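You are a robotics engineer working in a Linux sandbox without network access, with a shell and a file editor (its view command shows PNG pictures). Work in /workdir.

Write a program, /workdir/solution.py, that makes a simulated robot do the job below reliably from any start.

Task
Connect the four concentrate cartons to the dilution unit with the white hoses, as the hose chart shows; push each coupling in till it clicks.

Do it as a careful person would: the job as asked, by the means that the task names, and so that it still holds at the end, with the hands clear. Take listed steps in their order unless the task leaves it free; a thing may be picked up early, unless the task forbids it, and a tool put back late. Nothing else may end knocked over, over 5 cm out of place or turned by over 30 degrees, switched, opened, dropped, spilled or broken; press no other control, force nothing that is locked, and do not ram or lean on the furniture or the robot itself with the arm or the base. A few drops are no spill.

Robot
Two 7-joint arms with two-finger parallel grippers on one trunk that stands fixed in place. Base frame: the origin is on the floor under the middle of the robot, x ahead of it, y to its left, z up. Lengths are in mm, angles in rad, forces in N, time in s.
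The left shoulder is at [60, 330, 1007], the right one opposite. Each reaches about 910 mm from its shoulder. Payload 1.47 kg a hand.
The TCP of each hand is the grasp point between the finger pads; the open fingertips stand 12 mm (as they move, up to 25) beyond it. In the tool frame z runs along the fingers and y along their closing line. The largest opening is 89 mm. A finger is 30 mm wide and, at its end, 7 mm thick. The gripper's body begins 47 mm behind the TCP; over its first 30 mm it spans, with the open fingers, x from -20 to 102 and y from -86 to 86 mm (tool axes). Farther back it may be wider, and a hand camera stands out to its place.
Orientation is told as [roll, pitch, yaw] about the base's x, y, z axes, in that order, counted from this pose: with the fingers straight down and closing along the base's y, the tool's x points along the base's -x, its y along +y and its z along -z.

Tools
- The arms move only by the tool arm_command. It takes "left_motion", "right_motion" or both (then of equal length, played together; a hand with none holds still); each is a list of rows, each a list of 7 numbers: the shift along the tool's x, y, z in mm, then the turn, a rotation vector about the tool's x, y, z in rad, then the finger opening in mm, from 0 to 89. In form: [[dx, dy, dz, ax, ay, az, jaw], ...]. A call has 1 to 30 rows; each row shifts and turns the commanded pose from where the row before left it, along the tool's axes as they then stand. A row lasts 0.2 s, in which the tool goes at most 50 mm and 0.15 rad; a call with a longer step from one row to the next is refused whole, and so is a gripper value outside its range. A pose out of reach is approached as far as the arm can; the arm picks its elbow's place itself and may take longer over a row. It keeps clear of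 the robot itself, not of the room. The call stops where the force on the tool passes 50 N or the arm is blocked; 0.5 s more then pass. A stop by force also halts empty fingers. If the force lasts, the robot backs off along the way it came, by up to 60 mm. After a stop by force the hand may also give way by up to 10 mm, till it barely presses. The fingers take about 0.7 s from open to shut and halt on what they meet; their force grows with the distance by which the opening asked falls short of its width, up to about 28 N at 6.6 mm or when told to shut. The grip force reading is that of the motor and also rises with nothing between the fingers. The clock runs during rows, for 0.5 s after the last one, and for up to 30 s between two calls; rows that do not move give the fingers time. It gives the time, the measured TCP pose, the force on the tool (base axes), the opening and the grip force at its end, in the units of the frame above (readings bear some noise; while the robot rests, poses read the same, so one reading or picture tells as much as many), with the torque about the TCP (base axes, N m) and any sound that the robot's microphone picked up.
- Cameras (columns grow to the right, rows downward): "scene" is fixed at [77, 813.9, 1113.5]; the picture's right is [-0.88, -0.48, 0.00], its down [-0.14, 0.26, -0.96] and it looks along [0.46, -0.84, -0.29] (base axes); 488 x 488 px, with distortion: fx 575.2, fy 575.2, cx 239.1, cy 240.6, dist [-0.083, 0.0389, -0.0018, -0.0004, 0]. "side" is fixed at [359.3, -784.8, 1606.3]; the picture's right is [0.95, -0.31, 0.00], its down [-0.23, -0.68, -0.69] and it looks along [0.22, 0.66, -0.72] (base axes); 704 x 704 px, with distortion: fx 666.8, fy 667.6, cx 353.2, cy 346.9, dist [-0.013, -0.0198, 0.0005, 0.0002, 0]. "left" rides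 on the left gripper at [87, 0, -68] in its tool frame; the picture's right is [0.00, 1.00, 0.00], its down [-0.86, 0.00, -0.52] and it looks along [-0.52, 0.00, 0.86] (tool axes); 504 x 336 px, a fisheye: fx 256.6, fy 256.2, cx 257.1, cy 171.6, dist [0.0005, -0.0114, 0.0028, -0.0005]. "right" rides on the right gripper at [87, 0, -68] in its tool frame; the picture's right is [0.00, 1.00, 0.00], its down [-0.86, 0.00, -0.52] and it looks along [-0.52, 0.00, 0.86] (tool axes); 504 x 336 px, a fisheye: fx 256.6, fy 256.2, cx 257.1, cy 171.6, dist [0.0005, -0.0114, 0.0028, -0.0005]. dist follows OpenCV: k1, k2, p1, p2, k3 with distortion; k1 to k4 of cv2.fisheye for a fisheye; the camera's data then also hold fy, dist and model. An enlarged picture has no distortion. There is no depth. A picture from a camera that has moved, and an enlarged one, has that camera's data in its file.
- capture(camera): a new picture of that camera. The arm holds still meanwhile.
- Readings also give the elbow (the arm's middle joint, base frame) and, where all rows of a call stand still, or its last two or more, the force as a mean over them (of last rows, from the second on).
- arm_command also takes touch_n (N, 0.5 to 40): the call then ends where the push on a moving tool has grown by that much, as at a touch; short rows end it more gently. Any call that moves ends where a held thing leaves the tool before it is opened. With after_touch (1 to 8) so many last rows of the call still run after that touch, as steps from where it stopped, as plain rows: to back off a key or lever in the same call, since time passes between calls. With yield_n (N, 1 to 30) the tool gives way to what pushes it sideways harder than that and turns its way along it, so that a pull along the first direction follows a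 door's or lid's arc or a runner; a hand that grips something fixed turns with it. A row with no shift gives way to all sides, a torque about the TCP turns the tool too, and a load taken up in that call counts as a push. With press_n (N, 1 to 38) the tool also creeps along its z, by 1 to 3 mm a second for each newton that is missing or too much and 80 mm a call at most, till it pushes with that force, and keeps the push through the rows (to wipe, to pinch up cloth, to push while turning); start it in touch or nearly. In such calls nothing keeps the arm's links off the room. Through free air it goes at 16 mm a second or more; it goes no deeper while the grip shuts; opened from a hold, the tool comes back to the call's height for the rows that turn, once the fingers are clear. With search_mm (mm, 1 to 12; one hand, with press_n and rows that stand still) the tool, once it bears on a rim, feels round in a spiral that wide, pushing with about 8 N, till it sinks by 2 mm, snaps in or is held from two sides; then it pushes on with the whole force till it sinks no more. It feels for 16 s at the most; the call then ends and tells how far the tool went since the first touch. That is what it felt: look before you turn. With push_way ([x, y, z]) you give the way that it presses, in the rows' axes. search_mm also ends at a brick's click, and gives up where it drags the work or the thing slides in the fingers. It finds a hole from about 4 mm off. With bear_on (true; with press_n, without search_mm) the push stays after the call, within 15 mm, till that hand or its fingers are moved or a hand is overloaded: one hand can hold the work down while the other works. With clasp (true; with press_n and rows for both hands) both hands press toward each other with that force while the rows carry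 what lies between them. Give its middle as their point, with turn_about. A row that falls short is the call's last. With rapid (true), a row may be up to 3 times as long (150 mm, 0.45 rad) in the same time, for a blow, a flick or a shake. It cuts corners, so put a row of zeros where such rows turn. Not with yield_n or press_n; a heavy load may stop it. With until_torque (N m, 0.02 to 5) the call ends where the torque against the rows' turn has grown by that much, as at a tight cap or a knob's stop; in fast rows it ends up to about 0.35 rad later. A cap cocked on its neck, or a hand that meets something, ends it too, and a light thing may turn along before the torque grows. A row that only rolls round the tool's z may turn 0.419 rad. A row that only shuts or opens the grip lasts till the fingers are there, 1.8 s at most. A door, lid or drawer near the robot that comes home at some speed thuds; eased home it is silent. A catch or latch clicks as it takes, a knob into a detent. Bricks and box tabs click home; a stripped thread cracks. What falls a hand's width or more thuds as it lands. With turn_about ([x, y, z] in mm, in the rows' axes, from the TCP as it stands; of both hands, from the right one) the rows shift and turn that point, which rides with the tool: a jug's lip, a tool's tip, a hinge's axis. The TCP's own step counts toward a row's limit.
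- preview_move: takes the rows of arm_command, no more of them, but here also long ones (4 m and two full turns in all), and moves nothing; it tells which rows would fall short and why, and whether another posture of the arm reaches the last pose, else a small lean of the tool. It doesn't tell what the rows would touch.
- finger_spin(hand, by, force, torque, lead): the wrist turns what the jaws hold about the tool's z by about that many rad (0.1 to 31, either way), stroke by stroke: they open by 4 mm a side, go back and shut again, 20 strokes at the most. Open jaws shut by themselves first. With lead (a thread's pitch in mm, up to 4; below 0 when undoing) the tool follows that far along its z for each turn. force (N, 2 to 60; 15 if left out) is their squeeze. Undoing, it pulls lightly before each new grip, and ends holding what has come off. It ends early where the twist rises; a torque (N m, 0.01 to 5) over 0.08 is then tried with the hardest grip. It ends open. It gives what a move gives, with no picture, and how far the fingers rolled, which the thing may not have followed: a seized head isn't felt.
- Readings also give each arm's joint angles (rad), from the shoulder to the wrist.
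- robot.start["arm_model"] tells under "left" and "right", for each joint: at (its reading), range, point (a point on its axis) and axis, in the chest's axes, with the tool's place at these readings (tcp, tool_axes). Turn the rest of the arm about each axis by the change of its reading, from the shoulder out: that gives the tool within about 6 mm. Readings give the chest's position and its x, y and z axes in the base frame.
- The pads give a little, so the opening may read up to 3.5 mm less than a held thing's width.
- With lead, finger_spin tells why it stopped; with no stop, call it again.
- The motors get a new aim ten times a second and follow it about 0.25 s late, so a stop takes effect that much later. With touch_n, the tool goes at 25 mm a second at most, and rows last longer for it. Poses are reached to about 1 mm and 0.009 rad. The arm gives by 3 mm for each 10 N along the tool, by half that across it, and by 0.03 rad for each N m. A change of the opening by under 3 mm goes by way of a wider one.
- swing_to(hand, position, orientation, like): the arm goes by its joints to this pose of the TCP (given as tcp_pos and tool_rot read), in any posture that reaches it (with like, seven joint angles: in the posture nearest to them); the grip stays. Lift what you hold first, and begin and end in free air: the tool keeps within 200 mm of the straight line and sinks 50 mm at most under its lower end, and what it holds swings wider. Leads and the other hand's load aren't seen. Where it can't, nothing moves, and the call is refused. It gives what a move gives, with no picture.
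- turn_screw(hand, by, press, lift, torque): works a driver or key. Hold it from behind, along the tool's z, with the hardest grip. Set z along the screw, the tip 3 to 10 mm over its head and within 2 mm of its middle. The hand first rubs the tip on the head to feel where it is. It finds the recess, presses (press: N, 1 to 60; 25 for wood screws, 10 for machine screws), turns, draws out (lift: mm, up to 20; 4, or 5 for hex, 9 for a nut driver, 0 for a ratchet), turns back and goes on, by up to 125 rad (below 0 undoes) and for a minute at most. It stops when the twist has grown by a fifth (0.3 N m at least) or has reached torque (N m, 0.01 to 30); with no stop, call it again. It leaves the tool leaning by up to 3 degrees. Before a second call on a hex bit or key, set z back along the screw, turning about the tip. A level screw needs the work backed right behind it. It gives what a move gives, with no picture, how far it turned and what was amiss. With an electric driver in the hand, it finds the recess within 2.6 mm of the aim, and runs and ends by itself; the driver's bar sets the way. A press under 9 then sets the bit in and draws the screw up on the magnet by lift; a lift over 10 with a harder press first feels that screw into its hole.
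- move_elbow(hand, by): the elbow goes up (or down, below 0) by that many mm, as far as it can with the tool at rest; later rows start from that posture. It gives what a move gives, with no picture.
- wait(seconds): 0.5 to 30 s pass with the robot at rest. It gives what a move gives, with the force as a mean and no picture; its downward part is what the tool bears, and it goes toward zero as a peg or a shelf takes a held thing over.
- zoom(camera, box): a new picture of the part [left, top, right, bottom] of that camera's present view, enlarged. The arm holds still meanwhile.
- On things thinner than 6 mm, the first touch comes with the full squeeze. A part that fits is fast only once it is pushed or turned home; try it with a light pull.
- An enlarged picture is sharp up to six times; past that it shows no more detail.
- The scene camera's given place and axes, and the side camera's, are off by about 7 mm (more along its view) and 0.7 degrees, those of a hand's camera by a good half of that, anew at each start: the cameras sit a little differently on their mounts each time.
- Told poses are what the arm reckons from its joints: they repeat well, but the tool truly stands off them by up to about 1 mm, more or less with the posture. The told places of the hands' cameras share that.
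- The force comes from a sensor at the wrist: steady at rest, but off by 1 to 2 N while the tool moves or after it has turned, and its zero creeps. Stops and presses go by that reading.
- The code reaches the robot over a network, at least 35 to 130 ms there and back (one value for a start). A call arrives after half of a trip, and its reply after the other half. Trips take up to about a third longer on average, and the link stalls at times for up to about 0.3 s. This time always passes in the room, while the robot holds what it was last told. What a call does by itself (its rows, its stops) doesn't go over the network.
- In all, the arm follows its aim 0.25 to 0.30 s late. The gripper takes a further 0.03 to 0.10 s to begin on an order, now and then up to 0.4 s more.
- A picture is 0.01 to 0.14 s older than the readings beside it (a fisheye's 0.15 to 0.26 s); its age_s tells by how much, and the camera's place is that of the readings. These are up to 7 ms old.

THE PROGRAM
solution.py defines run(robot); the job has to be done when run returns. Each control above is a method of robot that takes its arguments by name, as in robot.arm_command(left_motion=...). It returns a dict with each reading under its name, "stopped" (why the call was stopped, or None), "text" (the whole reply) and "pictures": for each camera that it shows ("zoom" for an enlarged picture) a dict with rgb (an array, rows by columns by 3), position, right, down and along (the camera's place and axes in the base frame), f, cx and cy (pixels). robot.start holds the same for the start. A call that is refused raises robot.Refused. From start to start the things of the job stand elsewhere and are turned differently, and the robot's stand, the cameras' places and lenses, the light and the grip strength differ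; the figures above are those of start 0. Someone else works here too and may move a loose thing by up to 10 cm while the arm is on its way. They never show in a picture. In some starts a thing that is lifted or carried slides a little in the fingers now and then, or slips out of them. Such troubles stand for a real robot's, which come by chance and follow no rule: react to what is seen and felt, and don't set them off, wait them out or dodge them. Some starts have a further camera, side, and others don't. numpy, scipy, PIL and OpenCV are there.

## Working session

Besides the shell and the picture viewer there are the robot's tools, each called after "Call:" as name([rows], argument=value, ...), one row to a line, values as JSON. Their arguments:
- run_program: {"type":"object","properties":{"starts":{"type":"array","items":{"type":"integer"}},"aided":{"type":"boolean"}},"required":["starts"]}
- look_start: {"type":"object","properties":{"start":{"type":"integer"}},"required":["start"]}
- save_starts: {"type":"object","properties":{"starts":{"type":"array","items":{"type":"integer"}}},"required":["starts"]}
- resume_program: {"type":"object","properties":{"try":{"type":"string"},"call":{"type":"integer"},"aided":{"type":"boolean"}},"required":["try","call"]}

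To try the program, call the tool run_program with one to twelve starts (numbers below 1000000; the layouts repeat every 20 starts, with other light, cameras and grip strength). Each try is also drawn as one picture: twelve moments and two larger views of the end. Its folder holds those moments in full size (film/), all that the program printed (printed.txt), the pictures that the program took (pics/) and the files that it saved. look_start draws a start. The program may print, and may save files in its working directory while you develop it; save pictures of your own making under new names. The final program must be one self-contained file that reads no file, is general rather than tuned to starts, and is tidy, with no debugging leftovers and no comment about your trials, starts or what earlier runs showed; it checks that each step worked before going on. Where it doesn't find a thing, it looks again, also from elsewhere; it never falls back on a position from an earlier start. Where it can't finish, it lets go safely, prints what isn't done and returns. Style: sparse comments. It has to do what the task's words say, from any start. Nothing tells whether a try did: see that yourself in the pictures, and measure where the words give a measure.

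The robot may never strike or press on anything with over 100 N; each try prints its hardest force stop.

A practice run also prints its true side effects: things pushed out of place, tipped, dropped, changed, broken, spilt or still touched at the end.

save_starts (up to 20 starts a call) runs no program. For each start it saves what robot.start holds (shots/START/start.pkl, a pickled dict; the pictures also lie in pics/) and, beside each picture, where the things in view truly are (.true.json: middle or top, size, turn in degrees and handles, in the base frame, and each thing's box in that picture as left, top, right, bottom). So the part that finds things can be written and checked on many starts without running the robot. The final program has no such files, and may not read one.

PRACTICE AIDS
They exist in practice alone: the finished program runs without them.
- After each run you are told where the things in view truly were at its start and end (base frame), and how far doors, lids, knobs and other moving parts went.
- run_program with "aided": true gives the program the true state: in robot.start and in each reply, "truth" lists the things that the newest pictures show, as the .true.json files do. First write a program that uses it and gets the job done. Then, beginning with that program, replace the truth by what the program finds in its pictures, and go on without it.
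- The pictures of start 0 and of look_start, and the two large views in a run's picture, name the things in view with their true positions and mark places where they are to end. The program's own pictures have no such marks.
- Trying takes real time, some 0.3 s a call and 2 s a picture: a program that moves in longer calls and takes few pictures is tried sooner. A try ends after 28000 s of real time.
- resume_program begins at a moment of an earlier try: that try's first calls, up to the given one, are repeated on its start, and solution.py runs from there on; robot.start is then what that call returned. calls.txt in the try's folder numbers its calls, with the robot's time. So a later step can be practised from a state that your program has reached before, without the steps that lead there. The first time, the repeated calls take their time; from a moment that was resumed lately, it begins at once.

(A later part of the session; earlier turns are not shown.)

View /workdir/v/m.png

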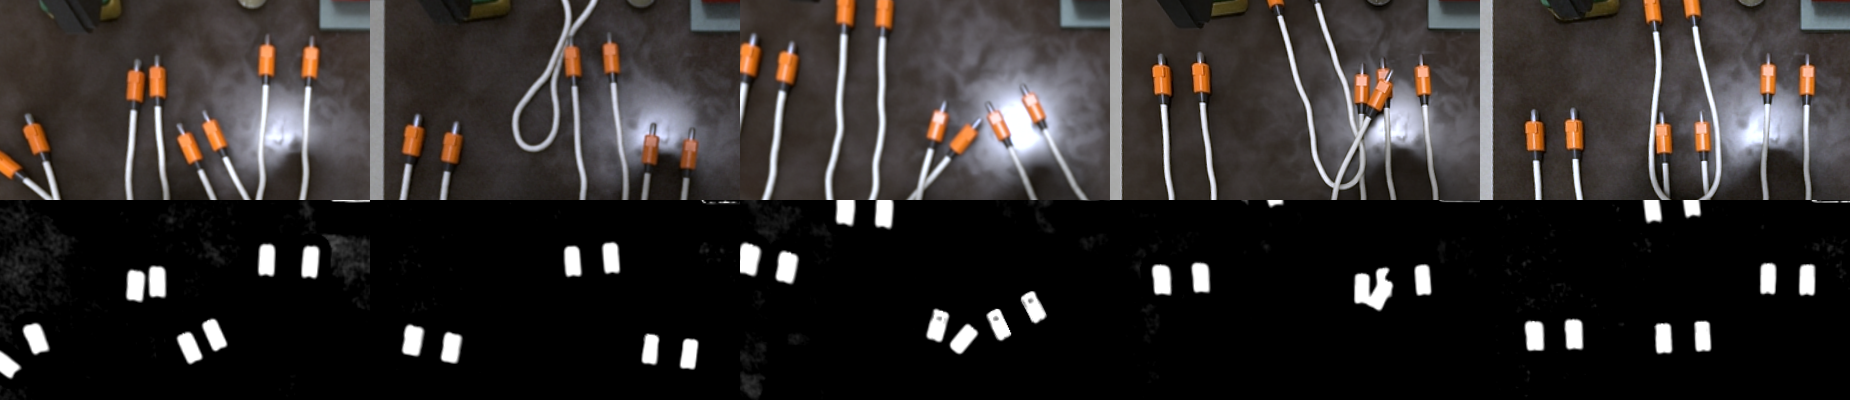

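```bash
cd /workdir && ls && cat src/a_head.py src/b_board.py
```

```text
base.py
e1.py
kin.py
m.py
mont.py
mont2.py
pics
runs
shots
solution.py
src
start0
t.py
t2.py
util.py
v
"""Connects the four concentrate cartons to the dilution unit as the hose chart shows."""
import itertools
from dataclasses import dataclass
from functools import cached_property

import cv2
import numpy as np
from scipy import ndimage
from scipy.optimize import least_squares
from scipy.spatial import cKDTree
from scipy.spatial.transform import Rotation

HANDS = ("right", "left")
UP = np.array([0.0, 0.0, 1.0])

# Sizes of the parts in mm. Sockets are counted from left to right along the board.
SOCKETS = np.array([262.0, 166.0, 78.0, 26.0, -26.0, -78.0, -166.0, -262.0])
CARTONS, INLETS = (0, 1, 6, 7), (2, 3, 4, 5)
SOCKET_HEIGHT, RING_RADIUS, HOLE_RADIUS = 55.0, 11.7, 3.9
BOARD_LIP, BOARD_HALF = 27.0, 310.0
# Places along a coupling's axis, from its middle.
RELIEF_END, BODY_REAR, BODY_FRONT, STEM_TIP = -25.5, -15.5, 11.5, 25.5
BODY_RADIUS, HOSE_RADIUS, HOSE_LENGTH = 7.5, 2.75, 380.0
FINGER_REACH, FINGER_HALF = 25.2, 14.5


class Trouble(Exception):
    """A step did not work out; the caller may look again and retry."""


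def unit(v):
    return v / np.linalg.norm(v, axis=-1, keepdims=True)


def heading(yaw):
    return np.array([np.cos(yaw), np.sin(yaw), 0.0])


def leftward(yaw):
    return heading(yaw + np.pi / 2)


def wrap(angle):
    return (angle + np.pi) % (2 * np.pi) - np.pi


def rotation_of(rpy):
    return Rotation.from_euler("xyz", rpy).as_matrix() @ np.diag([-1.0, 1.0, -1.0])


def leaning(yaw, lean):
    """Tool axes with the fingers down, their tips swung by `lean` toward `yaw`."""
    return rotation_of([0.0, -lean, yaw])


def ramp(value, zero, one):
    return np.clip((value - zero) / (one - zero), 0, 1)


def blur(image, sigma):
    return cv2.GaussianBlur(image, (0, 0), sigma)


def disc(radius):
    return cv2.getStructuringElement(cv2.MORPH_ELLIPSE, (2 * radius + 1,) * 2)


class View:
    """A hand camera's picture; `mount` corrects the camera's told pose, `gain` its colour cast."""

    def __init__(self, picture, mount=np.zeros(6), gain=np.ones(3)):
        self.picture, self.gain = picture, gain
        told = unit(np.array([picture[k] for k in ("right", "down", "along")], float)).T
        self.position = np.asarray(picture["position"], float) + told @ mount[:3]
        self.axes = told @ Rotation.from_rotvec(mount[3:]).as_matrix()
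        self.focal = np.array([picture["f"], picture.get("fy", picture["f"])])
        self.centre = np.array([picture["cx"], picture["cy"]])
        self.fisheye = picture["dist"] if picture.get("model") == "fisheye" else None
        self.size = np.array(np.shape(picture["rgb"])[1::-1])

    @cached_property
    def rgb(self):
        return (np.asarray(self.picture["rgb"]) * self.gain).astype(np.float32)

    @cached_property
    def pale(self):
        """Log brightness that is high only where the picture is whitish."""
        return np.log(blur(self.rgb, 0.6).min(axis=2) + 10)

    @cached_property
    def orange(self):
        """From 0 to 1, how far each pixel shows a coupling's colour, in shade or highlight."""
        red, green, blue = np.moveaxis(blur(self.rgb, 0.8), 2, 0)
        blue = blue / np.sqrt(self.gain[2])
        hue = (green - blue) / np.maximum(red - blue, 1e-3)
        chroma = (red - green) * ramp(hue, 0.17, 0.26) * ramp(hue, 0.78, 0.68)
        nearby = np.maximum(cv2.dilate(chroma, disc(9)), 32)
        return ramp(chroma * (1 + 1.5 * ramp(green, 150, 210)) / nearby, 0.25, 0.7)

    def read(self, layer, points):
        return ndimage.map_coordinates(layer, np.moveaxis(self.project(points), -1, 0)[::-1], order=1, mode="nearest")

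    def stretch(self, angle):
        return np.polyval([*self.fisheye[::-1], 1.0], angle * angle)

    def project(self, points):
        local = (np.asarray(points, float) - self.position) @ self.axes
        if self.fisheye is None:
            scale = 1 / np.maximum(local[..., 2], 1e-3)
        else:
            radius = np.hypot(local[..., 0], local[..., 1]) + 1e-9
            angle = np.arctan2(radius, local[..., 2])
            scale = angle * self.stretch(np.minimum(angle, 1.3)) / radius
        return local[..., :2] * scale[..., None] * self.focal + self.centre

    def rays(self, pixels):
        flat = (np.asarray(pixels, float) - self.centre) / self.focal
        if self.fisheye is not None:
            angle = bent = np.linalg.norm(flat, axis=-1, keepdims=True) + 1e-9
            for _ in range(5):
                angle = bent / self.stretch(angle)
            flat = flat * np.tan(angle) / bent
        return unit(flat @ self.axes[:, :2].T + self.axes[:, 2])

    def on_plane(self, pixels, point, normal=UP):
        rays = self.rays(pixels)
        return self.position + rays * ((point - self.position) @ normal / (rays @ normal))[..., None]

    def sees(self, points, margin=2):
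        pixels = self.project(points)
        return np.all((pixels > margin) & (pixels < self.size - 1 - margin), axis=-1)

    def sample(self, grid):
        """Colours at a rows x columns x 3 array of places; black outside the picture."""
        pixels = np.clip(self.project(grid), -9, 9999).astype(np.float32)
        return cv2.remap(self.rgb, pixels[..., 0], pixels[..., 1], cv2.INTER_LINEAR)


# ---------------------------------------------------------------- board and chart

@dataclass
class Board:
    """The sockets' face: its middle at table height and the way that couplings go in."""
    foot: np.ndarray
    yaw: float

    @property
    def inward(self):
        return heading(self.yaw)

    @property
    def table(self):
        return self.foot[2]

    def place(self, out, left, height):
        out, left, height = (np.asarray(v, float)[..., None] for v in (out, left, height))
        return self.foot - out * self.inward + left * leftward(self.yaw) + height * UP

    def local(self, points):
        return (points - self.foot) @ np.array([-self.inward, leftward(self.yaw), UP]).T

    def socket(self, index):
        return self.place(0, SOCKETS[index], SOCKET_HEIGHT)


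def ring_candidates(view):
    """Pixels that are dark, with a bright ring round them and dark again outside."""
    pale = np.log(blur(view.rgb.min(axis=2).astype(np.float32), 0.5) + 12)
    best = np.zeros_like(pale)
    size = pale.shape[::-1]

    def around(radius, squash):
        return np.array([cv2.warpAffine(pale, np.float32([[1, 0, radius * np.cos(a)],
                                                          [0, 1, radius * squash * np.sin(a)]]), size)
                         for a in np.arange(12) * np.pi / 6])

    for radius, squash in itertools.product((2.8, 3.5, 4.5, 6.0, 8.0), (0.65, 0.9)):
        ring = around(radius, squash).min(axis=0)
        outside = np.sort(around(2.1 * radius, squash), axis=0)[-3]
        best = np.maximum(best, ring - np.maximum(pale, outside))
    rows, cols = np.nonzero((best == cv2.dilate(best, disc(5))) & (best > 0.12))
    order = np.argsort(-best[rows, cols])[:20]
    return np.stack([cols[order], rows[order]], axis=1).astype(float)


def find_board(view):
    """Matches the level row of sockets to the rings in a picture; None if it isn't there."""
    pixels = ring_candidates(view)
    rays = view.rays(pixels)
    slopes = [ray / -ray[2] for ray in rays if ray[2] < -0.15]
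    best, best_score = None, 4.5
    for a, b in itertools.permutations(slopes, 2):
        yaw = np.arctan2(b[0] - a[0], a[1] - b[1])
        if abs(yaw) > 0.8:
            continue
        for i, j in itertools.combinations(range(8), 2):
            drop = (SOCKETS[i] - SOCKETS[j]) / np.linalg.norm(a - b)
            if j - i < 4 or not 60 < drop < 650:
                continue
            board = Board(view.position + drop * a - SOCKETS[i] * leftward(yaw) - SOCKET_HEIGHT * UP, yaw)
            misses = cKDTree(pixels).query(view.project(board.socket(slice(None))))[0]
            score = np.exp(-(misses / 3.5) ** 2).sum()
            if score > best_score:
                best, best_score = board, score
    return best


def spot_rings(view, board, slack=10.0):
    """The pixel of each free socket that shows within `slack` mm of where it is expected."""
    step = 0.5
    span = np.arange(-15, 15.1, step)
    radius = np.hypot(*np.meshgrid(span, span))
    pattern = blur(((radius > HOLE_RADIUS) & (radius < RING_RADIUS)).astype(np.float32), 1.2)
    across, upward = np.meshgrid(*[np.arange(-15 - slack, 15.1 + slack, step)] * 2)
    found = {}
    for index, left in enumerate(SOCKETS):
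        sight = unit(board.socket(index) - view.position)
        if not view.sees(board.socket(index), 12) or sight @ board.inward < 0.45:
            continue
        patch = view.sample(board.place(0, left + across, SOCKET_HEIGHT + upward)).min(axis=2)
        match = cv2.matchTemplate(patch, pattern, cv2.TM_CCOEFF_NORMED)
        row, col = np.unravel_index(match.argmax(), match.shape)
        if match.max() < 0.85 or min(row, col) < 1 or max(row, col) > len(match) - 2:
            continue
        shift = [step * (at + 0.5 * (a - c) / (a - 2 * b + c)) - slack for at, (a, b, c) in
                 ((col, match[row, col - 1:col + 2]), (row, match[row - 1:row + 2, col]))]
        found[index] = view.project(board.place(0, left + shift[0], SOCKET_HEIGHT + shift[1]))
    return found


def fit_mount(sightings, board):
    """Fits a camera's mount and the board to (picture, rings) pairs taken from several poses."""
    spread = np.array([4.0, 4.0, 6.0, 0.008, 0.008, 0.008])

    def misses(x):
        guess = Board(x[6:9], x[9])
        parts = [(View(picture, x[:6]).project(guess.socket(list(rings))) - list(rings.values())).ravel()
                 for picture, rings in sightings if rings]
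        return np.concatenate(parts + [0.4 * x[:6] / spread])

    fit = least_squares(misses, np.r_[np.zeros(6), board.foot, board.yaw], loss="soft_l1", f_scale=0.5,
                        x_scale=np.r_[spread, 4, 4, 4, 0.01])
    return fit.x[:6], Board(fit.x[6:9], fit.x[9]), np.sqrt(np.mean(fit.fun ** 2))


def white_gain(view, board, rings):
    """Channel gains that make the inlets' white rings grey."""
    turn = np.linspace(0, 2 * np.pi, 24)
    circle = 8 * (np.cos(turn)[:, None] * leftward(board.yaw) + np.sin(turn)[:, None] * UP)
    middles = view.on_plane(list(rings.values()), board.foot, board.inward)
    white = np.median(view.sample(middles[:, None] + circle), axis=(0, 1))
    return white[0] / white


def hue_and_saturation(rgb):
    hsv = cv2.cvtColor(rgb.astype(np.float32), cv2.COLOR_RGB2HSV)
    return np.radians(hsv[..., 0]), hsv[..., 1] * hsv[..., 2] / (hsv[..., 2] + 12)


def read_chart(view, board):
    """(carton, inlet) pairs: the chart's coloured tabs stand in a row over the inlets' letters."""
    across, height = np.meshgrid(np.arange(-25, 26, 2.0), np.arange(70, 140, 2.0))
    colours = [np.median(view.sample(board.place(0, SOCKETS[i] + across, height)), axis=(0, 1)) for i in CARTONS]
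    carton_hues = hue_and_saturation(np.array([colours]))[0][0]
    across, height = np.meshgrid(np.arange(450, -450, -1.5), np.arange(165, 420, 1.5))
    hue, saturation = hue_and_saturation(view.sample(board.place(-90, across, height)))
    offs = np.abs(wrap(hue[..., None] - carton_hues))
    blobs = []
    for k in range(4):
        mask = (saturation > 0.4) & (offs.argmin(axis=2) == k) & (offs[..., k] < 0.45)
        mask = cv2.morphologyEx(mask.astype(np.uint8), cv2.MORPH_CLOSE, disc(4))
        _, _, stats, middles = cv2.connectedComponentsWithStats(mask)
        largest = 1 + np.argsort(-stats[1:, 4])[:5]
        blobs.append([np.r_[middles[i], stats[i, 2]] for i in largest if stats[i, 4] > 80])
    best, least = None, 0.35
    for tabs in map(np.array, itertools.product(*blobs)):
        order = np.argsort(tabs[:, 0])
        gaps = np.diff(tabs[order, :2], axis=0)
        pitch = gaps[:, 0].mean() + 1e-6
        uneven = max(np.abs(gaps - gaps.mean(axis=0)).max(), np.abs(tabs[:, 2] - 0.92 * pitch).max()) / pitch
        if uneven < least:
            best, least = [(CARTONS[k], inlet) for k, inlet in zip(order, INLETS)], uneven
    return best
```

```bash
cd /workdir && cat src/c_hoses.py src/e_arms.py; cat solution.py | tail -80; cat t.py m.py util.py
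```

```text
# ---------------------------------------------------------------- couplings and hoses

@dataclass(eq=False)
class Coupling:
    """A loose coupling; `leg` runs from its relief along the hose to the middle of the bend."""
    middle: np.ndarray
    yaw: float
    score: float
    leg: np.ndarray = None
    mate: "Coupling" = None
    is_right: bool = None

    def along(self, distance):
        return self.middle + np.asarray(distance, float)[..., None] * heading(self.yaw)


def coupling_scores(view, middles, yaws):
    """How well a level coupling at each pose explains the picture, from 0 to about 1."""
    axes = np.stack([np.cos(yaws), np.sin(yaws), np.zeros_like(yaws)], axis=-1)
    sight = unit(middles - view.position)
    sideways = unit(np.cross(axes, sight))
    cosine = np.sum(axes * sight, axis=-1, keepdims=True)
    slant = cosine / np.sqrt(1 - cosine ** 2)

    def read(layer, along, across):
        along = np.broadcast_to(along, (len(middles), np.shape(along)[-1]))
        points = (middles[:, None, None] + along[:, :, None, None] * axes[:, None, None]
                  + np.array(across, float)[:, None] * sideways[:, None, None])
        return view.read(layer, points).mean(axis=(1, 2))

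    # Seen at a slant, the rim of a round part covers what lies beyond it.
    front = BODY_FRONT + 5.7 * np.abs(slant)
    rear = BODY_REAR + np.where(slant > 0, 5.0, 7.0) * slant
    joint = RELIEF_END + np.where(slant > 0, 2.6, 3.7) * slant
    flank, stub = np.arange(-12.0, 4, 3), np.arange(-41.0, -30, 2.5)
    body = read(view.orange, np.arange(-10.0, 10, 3), [-4.5, 0, 4.5])
    sides = read(view.orange, flank, [-6.2, 6.2]) - read(view.orange, flank, [-8.8, 8.8])
    ends = (read(view.orange, front - [0.6, 1.8], [-4, 4]) - read(view.orange, front + [0.6, 1.8], [-4, 4])
            + read(view.orange, rear + [0.6, 1.8], [0]) - read(view.orange, rear - [0.6, 1.8], [0]))
    relief = read(view.pale, joint - [0.7, 2, 4], [-1, 1]) - read(view.pale, joint + [0.7, 2, 4], [-2, 0, 2])
    hose = read(view.pale, stub, [-1.2, 1.2]) - read(view.pale, stub, [-4.5, 4.5])
    return body * (0.2 + 0.2 * sides + 0.1 * ends + 0.25 * np.tanh(relief) + 0.15 * np.tanh(1.5 * hose))


def settle_coupling(view, middle, yaw):
    offsets = np.array(list(itertools.product(range(-2, 3), repeat=3)), float)
    for size in (0.8, 0.3):
        middles, yaws = middle + size * offsets * [1, 1, 0], yaw + 0.05 * size * offsets[:, 2]
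        scores = coupling_scores(view, middles, yaws)
        middle, yaw = middles[scores.argmax()], yaws[scores.argmax()]
    weights = np.exp((scores - scores.max()) / 0.004)
    return Coupling(np.average(middles, 0, weights), wrap(np.average(yaws, 0, weights)), scores.max())


def level_grid(low, high, z, step):
    x, y = np.meshgrid(np.arange(low[0], high[0], step), np.arange(low[1], high[1], step), indexing="ij")
    return np.stack([x, y, np.full_like(x, z)], axis=-1)


def find_couplings(view, board, low, high):
    """The couplings that lie on the table between the corners `low` and `high`."""
    grid = level_grid(low, high, board.table + BODY_RADIUS, 1.5)
    core = ndimage.binary_erosion((view.read(view.orange, grid) > 0.3) & view.sees(grid), iterations=2)
    local = board.local(grid)
    points = grid[core & ((local[..., 0] > 22) | (np.abs(local[..., 1]) > BOARD_HALF))]
    labels, count = ndimage.label(view.orange > 0.3)
    blob = ndimage.map_coordinates(labels, view.project(points).T[::-1], order=0)
    points = points[np.bincount(blob, minlength=count + 1)[blob] < 900]
    if not len(points):
        return []
    turns = np.arange(48) * np.pi / 24
    scores = np.array([coupling_scores(view, points, np.full(len(points), yaw)) for yaw in turns])
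    yaws, scores = turns[scores.argmax(axis=0)], scores.max(axis=0)
    found = []
    while scores.max() > 0.45:
        best = scores.argmax()
        coupling = settle_coupling(view, points[best], yaws[best])
        scores[best] = 0
        scores[cKDTree(coupling.along(np.arange(-14, 13, 2))).query(points)[0] < 10] = 0
        if coupling.score > 0.55:
            found.append(coupling)
    return found


def hose_evidence(view, board, low, high):
    """A function that tells, from 0 to 1, how much places on the table look like a hose's middle."""
    pale = view.read(view.pale, level_grid(low, high, board.table + 4, 1.0))
    thin = ramp(cv2.morphologyEx(pale, cv2.MORPH_TOPHAT, disc(7)), 0.05, 0.5)

    def evidence(points, directions):
        normal = np.stack([-np.sin(directions), np.cos(directions)], axis=-1)

        def at(layer, offset):
            return ndimage.map_coordinates(layer, (points + offset * normal - low[:2]).T, order=1, mode="nearest")

        middle = at(pale, 0)
        ridge = middle - np.maximum(np.minimum(at(pale, 2.6), at(pale, 4)), np.minimum(at(pale, -2.6), at(pale, -4)))
        groove = np.minimum(at(pale, 5), at(pale, -5)) - 0.5 * (at(pale, 1.5) + at(pale, -1.5))
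        lit = ramp(middle, 4.0, 4.4)
        return 0.5 * at(thin, 0) + 0.5 * np.tanh(np.maximum(ridge, 0) / 0.15) + 0.3 * lit * ramp(groove, 0.02, 0.15)

    return evidence


def follow_leg(coupling, evidence, step=5.0):
    """Beam search along half a hose; returns the best paths, their last directions and scores."""
    count = int(round(HOSE_LENGTH / 2 / step))
    turns = np.linspace(-0.5, 0.5, 15)
    paths = coupling.along([RELIEF_END])[None, :, :2]
    directions, scores = np.array([coupling.yaw + np.pi]), np.zeros(1)
    for i in range(count):
        usual, spread = (0.2, 0.45) if i >= count - 7 else (0.0, 0.25)
        parents = np.repeat(np.arange(len(paths)), len(turns))
        turn = np.tile(turns, len(paths))
        directions = directions[parents] + turn
        stride = step * np.stack([np.cos(directions), np.sin(directions)], axis=-1)
        ends = paths[parents, -1] + stride
        scores = (scores[parents] - ((np.abs(turn) - usual) / spread) ** 2
                  + 0.5 * (evidence(ends, directions) + evidence(ends - stride / 2, directions)))
        order = np.argsort(-scores)
        cells = np.round(np.c_[ends / 1.5, directions / 0.12][order]).astype(np.int64) @ [1, 4096, 4096 ** 2]
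        keep = order[np.sort(np.unique(cells, return_index=True)[1])[:600]]
        paths = np.concatenate([paths[parents[keep]], ends[keep, None]], axis=1)
        directions, scores = directions[keep], scores[keep]
    return paths, directions, scores / count


def best_pairing(free, worth):
    """The disjoint pairs among the indices `free` with the largest total worth."""
    if len(free) < 2:
        return 0.0, []
    options = [best_pairing(free[1:], worth)]
    for other in free[1:]:
        if (free[0], other) in worth:
            total, pairs = best_pairing([i for i in free[1:] if i != other], worth)
            options.append((total + worth[free[0], other], pairs + [(free[0], other)]))
    return max(options, key=lambda option: option[0])


def trace_hoses(view, board, couplings, low, high):
    """Gives each coupling its leg and, where two legs meet in a bend, its mate."""
    evidence = hose_evidence(view, board, low - 60, high + 60)
    beams = [follow_leg(coupling, evidence) for coupling in couplings]
    worth, choice = {}, {}
    for i, j in itertools.combinations(range(len(couplings)), 2):
        (paths_a, ways_a, scores_a), (paths_b, ways_b, scores_b) = beams[i], beams[j]
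        gap = np.linalg.norm(paths_a[:, None, -1] - paths_b[None, :, -1], axis=-1)
        kink = np.abs(wrap(ways_a[:, None] - ways_b + np.pi))
        joined = (scores_a[:, None] + scores_b) / 2 - 0.013 * ((gap / 5) ** 2 + (kink / 0.5) ** 2)
        if joined.max() > 0.45:
            worth[i, j], choice[i, j] = joined.max(), np.unravel_index(joined.argmax(), joined.shape)
    picks = {}
    for i, j in best_pairing(list(range(len(couplings))), worth)[1]:
        couplings[i].mate, couplings[j].mate = couplings[j], couplings[i]
        picks[i], picks[j] = choice[i, j]
    for i, coupling in enumerate(couplings):
        path = beams[i][0][picks.get(i, 0)]
        coupling.leg = np.c_[path, np.full(len(path), board.table + HOSE_RADIUS)]
    for coupling in couplings:
        if coupling.mate:
            bend = np.diff(np.r_[coupling.leg[-10:-1], coupling.mate.leg[-2:-11:-1]], axis=0)
            coupling.is_right = bool(np.cross(unit(bend[:-1]), unit(bend[1:]))[:, 2].sum() < 0)


# ---------------------------------------------------------------- moving and looking

class Arms:
    """Moves the hands through poses in the base frame and takes their pictures."""

    def __init__(self, robot):
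        self.robot = robot
        self.state = robot.wait(seconds=0.5)
        self.jaw = {hand: self.width(hand) for hand in HANDS}
        self.mount = {hand: np.zeros(6) for hand in HANDS}
        self.clicks = 0

    def position(self, hand):
        return np.array(self.state[hand + "_tcp_pos"], float)

    def axes(self, hand):
        return rotation_of(self.state[hand + "_tool_rot"])

    def width(self, hand):
        return float(self.state[hand + "_width"])

    def force(self, hand):
        return np.array(self.state[hand + "_wrist_force"], float)

    def command(self, hand, steps, **options):
        rows = [[*map(float, step), float(self.jaw[hand])] for step in steps]
        self.state = self.robot.arm_command(**{hand + "_motion": rows}, **options)
        self.clicks += any(word in str(self.state.get("heard", "")) for word in ("snap", "click"))
        return self.state["stopped"]

    def steps(self, hand, poses, pace):
        position, axes = self.position(hand), self.axes(hand)
        steps = []
        for goal, goal_axes in poses:
            turn = Rotation.from_matrix(axes.T @ goal_axes).as_rotvec()
            count = int(max(np.linalg.norm(goal - position) / pace, np.linalg.norm(turn) / 0.14)) + 1
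            for _ in range(count):
                steps.append(np.r_[axes.T @ (goal - position), turn] / count)
                axes = axes @ Rotation.from_rotvec(turn / count).as_matrix()
            position = goal
        return steps

    def move(self, hand, *poses, pace=45.0, jaw=None):
        """Goes through (position, axes) poses at `pace` mm a row and comes to rest at the last."""
        if jaw is not None:
            self.jaw[hand] = jaw
        steps = self.steps(hand, poses, pace) + [np.zeros(6)]
        for first in range(0, len(steps), 30):
            stopped = self.command(hand, steps[first:first + 30])
            if stopped:
                raise Trouble(stopped)
        if np.linalg.norm(self.position(hand) - poses[-1][0]) > 12:
            raise Trouble(f"the {hand} hand fell short of its goal")

    def feel(self, hand, goal, force, pace=4.0):
        """Goes straight toward `goal`; True if it met something on the way."""
        steps = self.steps(hand, [(goal, self.axes(hand))], pace)
        return any(self.command(hand, steps[first:first + 30], touch_n=force)
                   for first in range(0, len(steps), 30))

    def grip(self, hand, jaw):
        self.jaw[hand] = jaw
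        self.command(hand, [np.zeros(6)])

    def look(self, hand):
        return View(self.robot.capture(camera=hand)["pictures"][hand], self.mount[hand])

    def zoom(self, hand, box):
        reply = self.robot.zoom(camera=hand, box=[int(v) for v in box])
        return View(reply["pictures"]["zoom"], self.mount[hand])


    def axes(self, hand):
        return rotation_of(self.state[hand + "_tool_rot"])

    def width(self, hand):
        return float(self.state[hand + "_width"])

    def force(self, hand):
        return np.array(self.state[hand + "_wrist_force"], float)

    def command(self, hand, steps, **options):
        rows = [[*map(float, step), float(self.jaw[hand])] for step in steps]
        self.state = self.robot.arm_command(**{hand + "_motion": rows}, **options)
        self.clicks += any(word in str(self.state.get("heard", "")) for word in ("snap", "click"))
        return self.state["stopped"]

    def steps(self, hand, poses, pace):
        position, axes = self.position(hand), self.axes(hand)
        steps = []
        for goal, goal_axes in poses:
            turn = Rotation.from_matrix(axes.T @ goal_axes).as_rotvec()
            count = int(max(np.linalg.norm(goal - position) / pace, np.linalg.norm(turn) / 0.14)) + 1
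            for _ in range(count):
                steps.append(np.r_[axes.T @ (goal - position), turn] / count)
                axes = axes @ Rotation.from_rotvec(turn / count).as_matrix()
            position = goal
        return steps

    def move(self, hand, *poses, pace=45.0, jaw=None):
        """Goes through (position, axes) poses at `pace` mm a row and comes to rest at the last."""
        if jaw is not None:
            self.jaw[hand] = jaw
        steps = self.steps(hand, poses, pace) + [np.zeros(6)]
        for first in range(0, len(steps), 30):
            stopped = self.command(hand, steps[first:first + 30])
            if stopped:
                raise Trouble(stopped)
        if np.linalg.norm(self.position(hand) - poses[-1][0]) > 12:
            raise Trouble(f"the {hand} hand fell short of its goal")

    def feel(self, hand, goal, force, pace=4.0):
        """Goes straight toward `goal`; True if it met something on the way."""
        steps = self.steps(hand, [(goal, self.axes(hand))], pace)
        return any(self.command(hand, steps[first:first + 30], touch_n=force)
                   for first in range(0, len(steps), 30))

    def grip(self, hand, jaw):
        self.jaw[hand] = jaw
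        self.command(hand, [np.zeros(6)])

    def look(self, hand):
        return View(self.robot.capture(camera=hand)["pictures"][hand], self.mount[hand])

    def zoom(self, hand, box):
        reply = self.robot.zoom(camera=hand, box=[int(v) for v in box])
        return View(reply["pictures"]["zoom"], self.mount[hand])


import pickle
def run(robot):
    A=Arms(robot); D={}
    A.move('left',(np.array([380,380,1120.]),leaning(0,0)))
    A.move('right',(np.array([400,-270,1060.]),leaning(0,0.75)))
    v=A.look('right'); D['over']=v.picture
    D['chart']=A.zoom('right',[150,100,350,300]).picture
    b=find_board(v); print(b)
    for hand,s0,y0 in (('right',0,0),('left',200,-0.3)):
        S=[]
        for out,left,h,yaw,lean in ((200,0,170,0,0.85),(130,-90,130,0.55,0.45),(80,0,130,0,0.2),(130,90,130,-0.55,0.45)):
            A.move(hand,(b.place(out,left*(1 if hand=='right' else .6)+s0,h),leaning(b.yaw+yaw+y0,lean)))
            v=A.look(hand); S.append((v.picture,spot_rings(v,b,16)))
        A.mount[hand],b,err=fit_mount(S,b); print(A.mount[hand].round(3),b.foot.round(1),round(b.yaw,3),round(err,2),[len(s[1]) for s in S])
        D[hand]=S; D[hand+'_mount']=A.mount[hand]; D[hand+'_board']=(b.foot,b.yaw)
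        if hand=='right': A.move('right',(np.array([350,-480,1050.]),leaning(0,0)))
    D['survey']=[]
    for out,left in ((150,340),(230,540)):
        A.move('left',(b.place(out,left,330),leaning(0,-0.3)))
        v=A.look('left'); px=v.project(b.place([-80,-80,400,400],[250,680,250,680],0))
        lo=np.maximum(px.min(0),0); hi=np.minimum(px.max(0),v.size)
        D['survey'].append((v.picture,A.zoom('left',[*lo,*hi]).picture))
        pickle.dump(D,open('data.pkl','wb'))
from util import save
import pickle,json,time,glob
exec(''.join(open(f).read() for f in sorted(glob.glob('src/[abc]*.py'))))
ims=[]
for i in (2,6,7,12,13,15,17,18):
    D=pickle.load(open(f'runs/006_start{i}/data.pkl','rb')); b=Board(*D['left_board']); t=time.time()
    G={h:white_gain(View(D[h][1][0],D[h+'_mount']),b,D[h][1][1]) for h in HANDS}
    ch=read_chart(View(D['over'],D['right_mount'],G['right']),b)
    v=View(D['survey'][int(__import__('sys').argv[1])][1],D['left_mount'],G['left'])
    c=b.place([-80,400],[230,690],0); lo,hi=c.min(0),c.max(0)
    C=find_couplings(v,b,lo,hi); trace_hoses(v,b,C,lo,hi)
    T=np.array([t['centre'] for t in json.load(open(f'shots/{i}/pics/000_left.true.json'))['things'] if 'coupl' in t['name']])
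    e=np.array([c.middle-T[np.linalg.norm(T-c.middle,axis=1).argmin()] for c in C])
    print(i,G['left'].round(2),ch,len(C),[round(float(c.score),2) for c in C],np.median(e,0)[:2].round(1),e.std(0)[:2].round(1),round(time.time()-t,1))
    im=v.sample(level_grid(lo,lo+[480,460,0],734,1.)[:480,:460]).clip(0,255).astype(np.uint8)
    for k,c in enumerate(C):
        col=[(255,0,0),(0,255,0),(0,128,255),(255,0,255),(0,255,255),(255,255,0),(0,0,255),(128,0,255)][min(k,C.index(c.mate))%8] if c.mate else (0,0,0)
        for p in c.leg: cv2.circle(im,tuple(int(round(x)) for x in (p-lo)[1::-1]),1,col,-1)
        cv2.line(im,*[tuple(int(round(x)) for x in (p-lo)[1::-1]) for p in c.along([-15,25])],(0,0,255) if c.is_right else (255,255,255),1)
    ims.append(im[::-1,::-1])
save(np.vstack([np.hstack(ims[:4]),np.hstack(ims[4:])]).astype(np.uint8))
import sys,cv2,numpy as np,os
# usage: m.py cols width files...
cols=int(sys.argv[1]); W=int(sys.argv[2]); ims=[]
for f in sys.argv[3:]:
    im=cv2.imread(f); im=cv2.resize(im,(W,int(im.shape[0]*W/im.shape[1])),interpolation=cv2.INTER_AREA if im.shape[1]>W else cv2.INTER_CUBIC)
    cv2.putText(im,os.path.basename(f)[:-4],(4,16),0,0.5,(0,255,255),1); ims.append(im)
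rows=[]
for j in range(0,len(ims),cols):
    r=ims[j:j+cols]; H=max(i.shape[0] for i in r)
    r=[np.pad(i,((0,H-i.shape[0]),(0,0),(0,0))) for i in r]
    while len(r)<cols: r.append(r[0]*0)
    rows.append(np.hstack(r))
cv2.imwrite('/workdir/v/m.png',np.vstack(rows))
import json,numpy as np,cv2
from base import *
def load(f):
    d=json.load(open(f[:-4]+'.json')); d={k:(np.array(v) if isinstance(v,list) else v) for k,v in d.items()}
    d['rgb']=cv2.imread(f)[:,:,::-1].copy(); return d
def rays(pic,uv):
    uv=np.asarray(uv,float); a=(uv[...,0]-pic['cx'])/pic['f']; b=(uv[...,1]-pic['cy'])/pic.get('fy',pic['f']); c=np.ones_like(a)
    if pic.get('model')=='fisheye':
        td=np.hypot(a,b)+1e-9; t=td.copy(); k=pic['dist']
        for _ in range(6): t=td/(1+k[0]*t**2+k[1]*t**4+k[2]*t**6+k[3]*t**8)
        a,b,c=a*np.sin(t)/td,b*np.sin(t)/td,np.cos(t)
    d=a[...,None]*pic['right']+b[...,None]*pic['down']+c[...,None]*pic['along']
    return d/np.linalg.norm(d,axis=-1,keepdims=True)
def hit(pic,uv,ax,val):
    d=rays(pic,uv); return pic['position']+d*((val-pic['position'][ax])/d[...,ax])[...,None]
def warp(pic,P):
    uv=project(pic,P).astype(np.float32); return cv2.remap(pic['rgb'],uv[...,0],uv[...,1],cv2.INTER_CUBIC)
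def save(im,n='m'): cv2.imwrite(f'/workdir/v/{n}.png',im[:,:,::-1] if im.ndim==3 else im)
np.set_printoptions(precision=2,suppress=True,linewidth=200)
```

```bash
cd /workdir && python m.py 2 760 start0/pics/000_scene.png start0/pics/000_side.png && cat kin.py && cat shots/0/pics/000_left.true.json | head -c 2500; nproc
```

```text
import pickle,numpy as np
from scipy.spatial.transform import Rotation as Ro
from scipy.optimize import least_squares
M=pickle.load(open('/workdir/shots/0/start.pkl','rb'))['arm_model']
def fk(h,q):
    m=M[h]; R=np.eye(3); t=np.zeros(3)
    for a,p,ax,qq in zip(m['at'],m['point'],m['axis'],q):
        Q=Ro.from_rotvec(np.array(ax)*(qq-a)).as_matrix(); p=np.array(p)
        t=t+R@(p-Q@p); R=R@Q
    return R@m['tcp']+t+[0,0,1007],R@np.array(m['tool_axes']).T
def ik(h,p,R,q0=None):
    q0=np.array(M[h]['at'] if q0 is None else q0)
    def f(q):
        P,Q=fk(h,q); return np.r_[P-p,300*Ro.from_matrix(Q.T@R).as_rotvec(),.01*(q-q0),3*q[2]]
    r=least_squares(f,q0); return r.x,np.linalg.norm(r.fun[:6])
{"time_s": 0.0, "things": [{"name": "white suction hose", "centre": [380.0, 335.0, 733.0], "corners": [[302.0, 315.0, 732.0], [478.0, 324.0, 737.0], [474.0, 363.0, 737.0], [300.0, 349.0, 731.0]], "top_z": 737.0, "box": [277, 33, 312, 135]}, {"name": "orange hose coupling", "centre": [498.0, 365.0, 737.0], "size": [15.0, 15.0, 51.0], "yaw": -85.0, "tilt": 90, "foot_top_z": [730.0, 745.0], "box": [302, 132, 310, 156]}, {"name": "orange hose coupling", "centre": [501.0, 326.0, 737.0], "size": [15.0, 15.0, 51.0], "yaw": -85.0, "tilt": 90, "foot_top_z": [730.0, 745.0], "box": [282, 133, 291, 157]}, {"name": "white suction hose", "centre": [476.0, 239.0, 737.0], "corners": [[403.0, 195.0, 735.0], [568.0, 267.0, 737.0], [557.0, 285.0, 736.0], [398.0, 223.0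, 739.0]], "top_z": 740.0, "box": [212, 90, 265, 174]}, {"name": "orange hose coupling", "centre": [575.0, 300.0, 739.0], "size": [15.0, 15.0, 51.0], "yaw": 130.0, "tilt": 97, "foot_top_z": [727.0, 751.0], "box": [264, 168, 279, 187]}, {"name": "orange hose coupling", "centre": [591.0, 272.0, 738.0], "size": [15.0, 15.0, 51.0], "yaw": 102.0, "tilt": 91, "foot_top_z": [729.0, 746.0], "box": [253, 173, 264, 194]}, {"name": "white suction hose", "centre": [461.0, 202.0, 735.0], "corners": [[556.0, 175.0, 737.0], [557.0, 211.0, 739.0], [383.0, 228.0, 733.0], [378.0, 198.0, 733.0]], "top_z": 740.0, "box": [207, 78, 240, 170]}, {"name": "orange hose coupling", "centre": [580.0, 208.0, 738.0], "size": [15.0, 15.0, 51.0], "yaw": -97.0, "tilt": 87, "foot_top_z": [729.0, 747.0], "box": [225, 169, 232, 190]}, {"name": "orange hose coupling", "centre": [580.0, 174.0, 737.0], "size": [15.0, 15.0, 51.0], "yaw": -93.0, "tilt": 90, "foot_top_z": [730.0, 745.0], "box": [208, 169, 216, 190]}, {"name": "white suction hose", "centre": [468.0, 73.0, 734.0], "corners": [[393.0, 42.0, 733.0], [566.0, 76.0, 737.0], [557.0, 114.0, 737.0], [382.0, 69.0, 733.0]], "top_z": 737.0, "box": [133, 85, 186, 174]}, {"name": "orange hose coupling", "centre": [580.0, 119.0, 737.0], "size": [15.0, 15.0, 51.0], "yaw": -77.0, "tilt": 90, "foot_top_z": [730.0, 745.0], "box": [181, 169, 192, 189]}, {"name": "orange hose coupling", "centre": [589.0, 81.0, 737.0], "size": [15.0, 15.0, 51.0], "yaw": -77.0, "tilt": 90, "foot_top_z": [730.0, 745.0], "box": [164, 173, 176, 193]}, {"name": "blue spray button", "centre": [670.0, 150.0, 837.0], "handles": [[670.0, 150.0, 843.0]], "moves": "slides", "axis": [0.0, 0.0, -1.0], "now": -0.0, "shut_open": [0.0, 5.0], 2
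```

View /workdir/v/m.png

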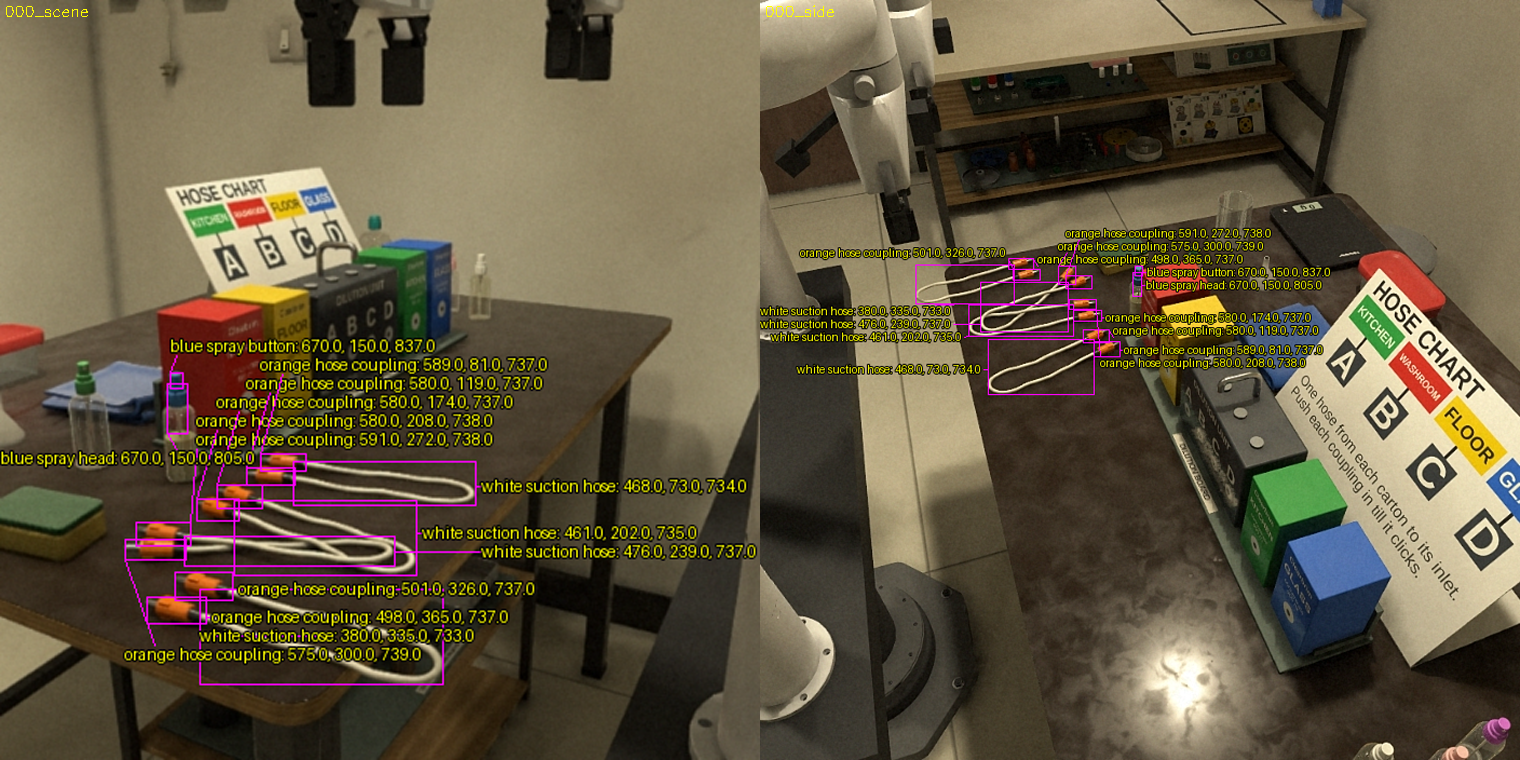

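```bash
cd /workdir && python t.py 0 && cat mont2.py | head -30
```

```text
2 [1.   1.14 1.55] [(6, 2), (0, 3), (1, 4), (7, 5)] 8 [0.83, 0.83, 0.83, 0.82, 0.8, 0.78, 0.76, 0.77] [-1.   0.5] [0.3 0.3] 4.0
6 [1.   1.14 1.52] [(6, 2), (0, 3), (1, 4), (7, 5)] 8 [0.8, 0.8, 0.78, 0.78, 0.78, 0.75, 0.73, 0.72] [-3.3  2. ] [0.5 0.7] 3.3
7 [1.   1.09 1.44] [(6, 2), (0, 3), (1, 4), (7, 5)] 8 [0.84, 0.82, 0.83, 0.83, 0.79, 0.77, 0.79, 0.78] [-3.7  0. ] [0.3 0.4] 3.7
12 [1.   1.11 1.53] [(6, 2), (0, 3), (1, 4), (7, 5)] 8 [0.84, 0.82, 0.82, 0.8, 0.79, 0.8, 0.82, 0.8] [-1.8  1.2] [0.3 0.9] 3.8
13 [1.   1.12 1.47] [(6, 2), (0, 3), (1, 4), (7, 5)] 8 [0.79, 0.78, 0.79, 0.75, 0.75, 0.75, 0.65, 0.65] [1.5 0.7] [0.6 0.6] 4.4
15 [1.   1.05 1.37] [(6, 2), (0, 3), (1, 4), (7, 5)] 7 [0.86, 0.86, 0.84, 0.84, 0.78, 0.7, 0.72] [1.2 2.9] [1.  0.5] 3.7
17 [1.   1.08 1.44] [(6, 2), (0, 3), (1, 4), (7, 5)] 8 [0.81, 0.86, 0.84, 0.81, 0.84, 0.82, 0.79, 0.69] [-0.2 -0.6] [0.2 0.7] 3.5
18 [1.   1.12 1.44] [(6, 2), (0, 3), (1, 4), (7, 5)] 8 [0.77, 0.76, 0.76, 0.77, 0.75, 0.76, 0.72, 0.67] [0.  3.7] [0.6 0.7] 3.8
import pickle,numpy as np,cv2,json
from PIL import Image
S=[pickle.load(open(f'shots/{i}/start.pkl','rb')) for i in range(20)]
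ims=[]
for i in range(6,20):
    im=cv2.resize(S[i]['pictures']['side']['rgb'],(480,480),interpolation=cv2.INTER_AREA)
    cv2.putText(im,str(i),(5,25),0,0.9,(255,255,0),2); ims.append(im)
while len(ims)%4: ims.append(ims[0]*0)
Image.fromarray(np.vstack([np.hstack(ims[j:j+4]) for j in range(0,len(ims),4)])).save(f'v/m.png')
for i in range(20):
    seen={}
    for c in S[i]['pictures']:
        for t in json.load(open(f'shots/{i}/pics/000_{c}.true.json'))['things']:
            seen[(t['name'],tuple(t['centre']))]=t
    print(i,[ (tuple(int(x) for x in t['centre']),int(t['yaw'])%180-90) for k,t in seen.items() if 'coupling' in k[0]])
    for k,t in seen.items():
        if 'hose' not in k[0] and 'button' not in k[0]: t.pop('box',0); print('     ',*t.values())
```

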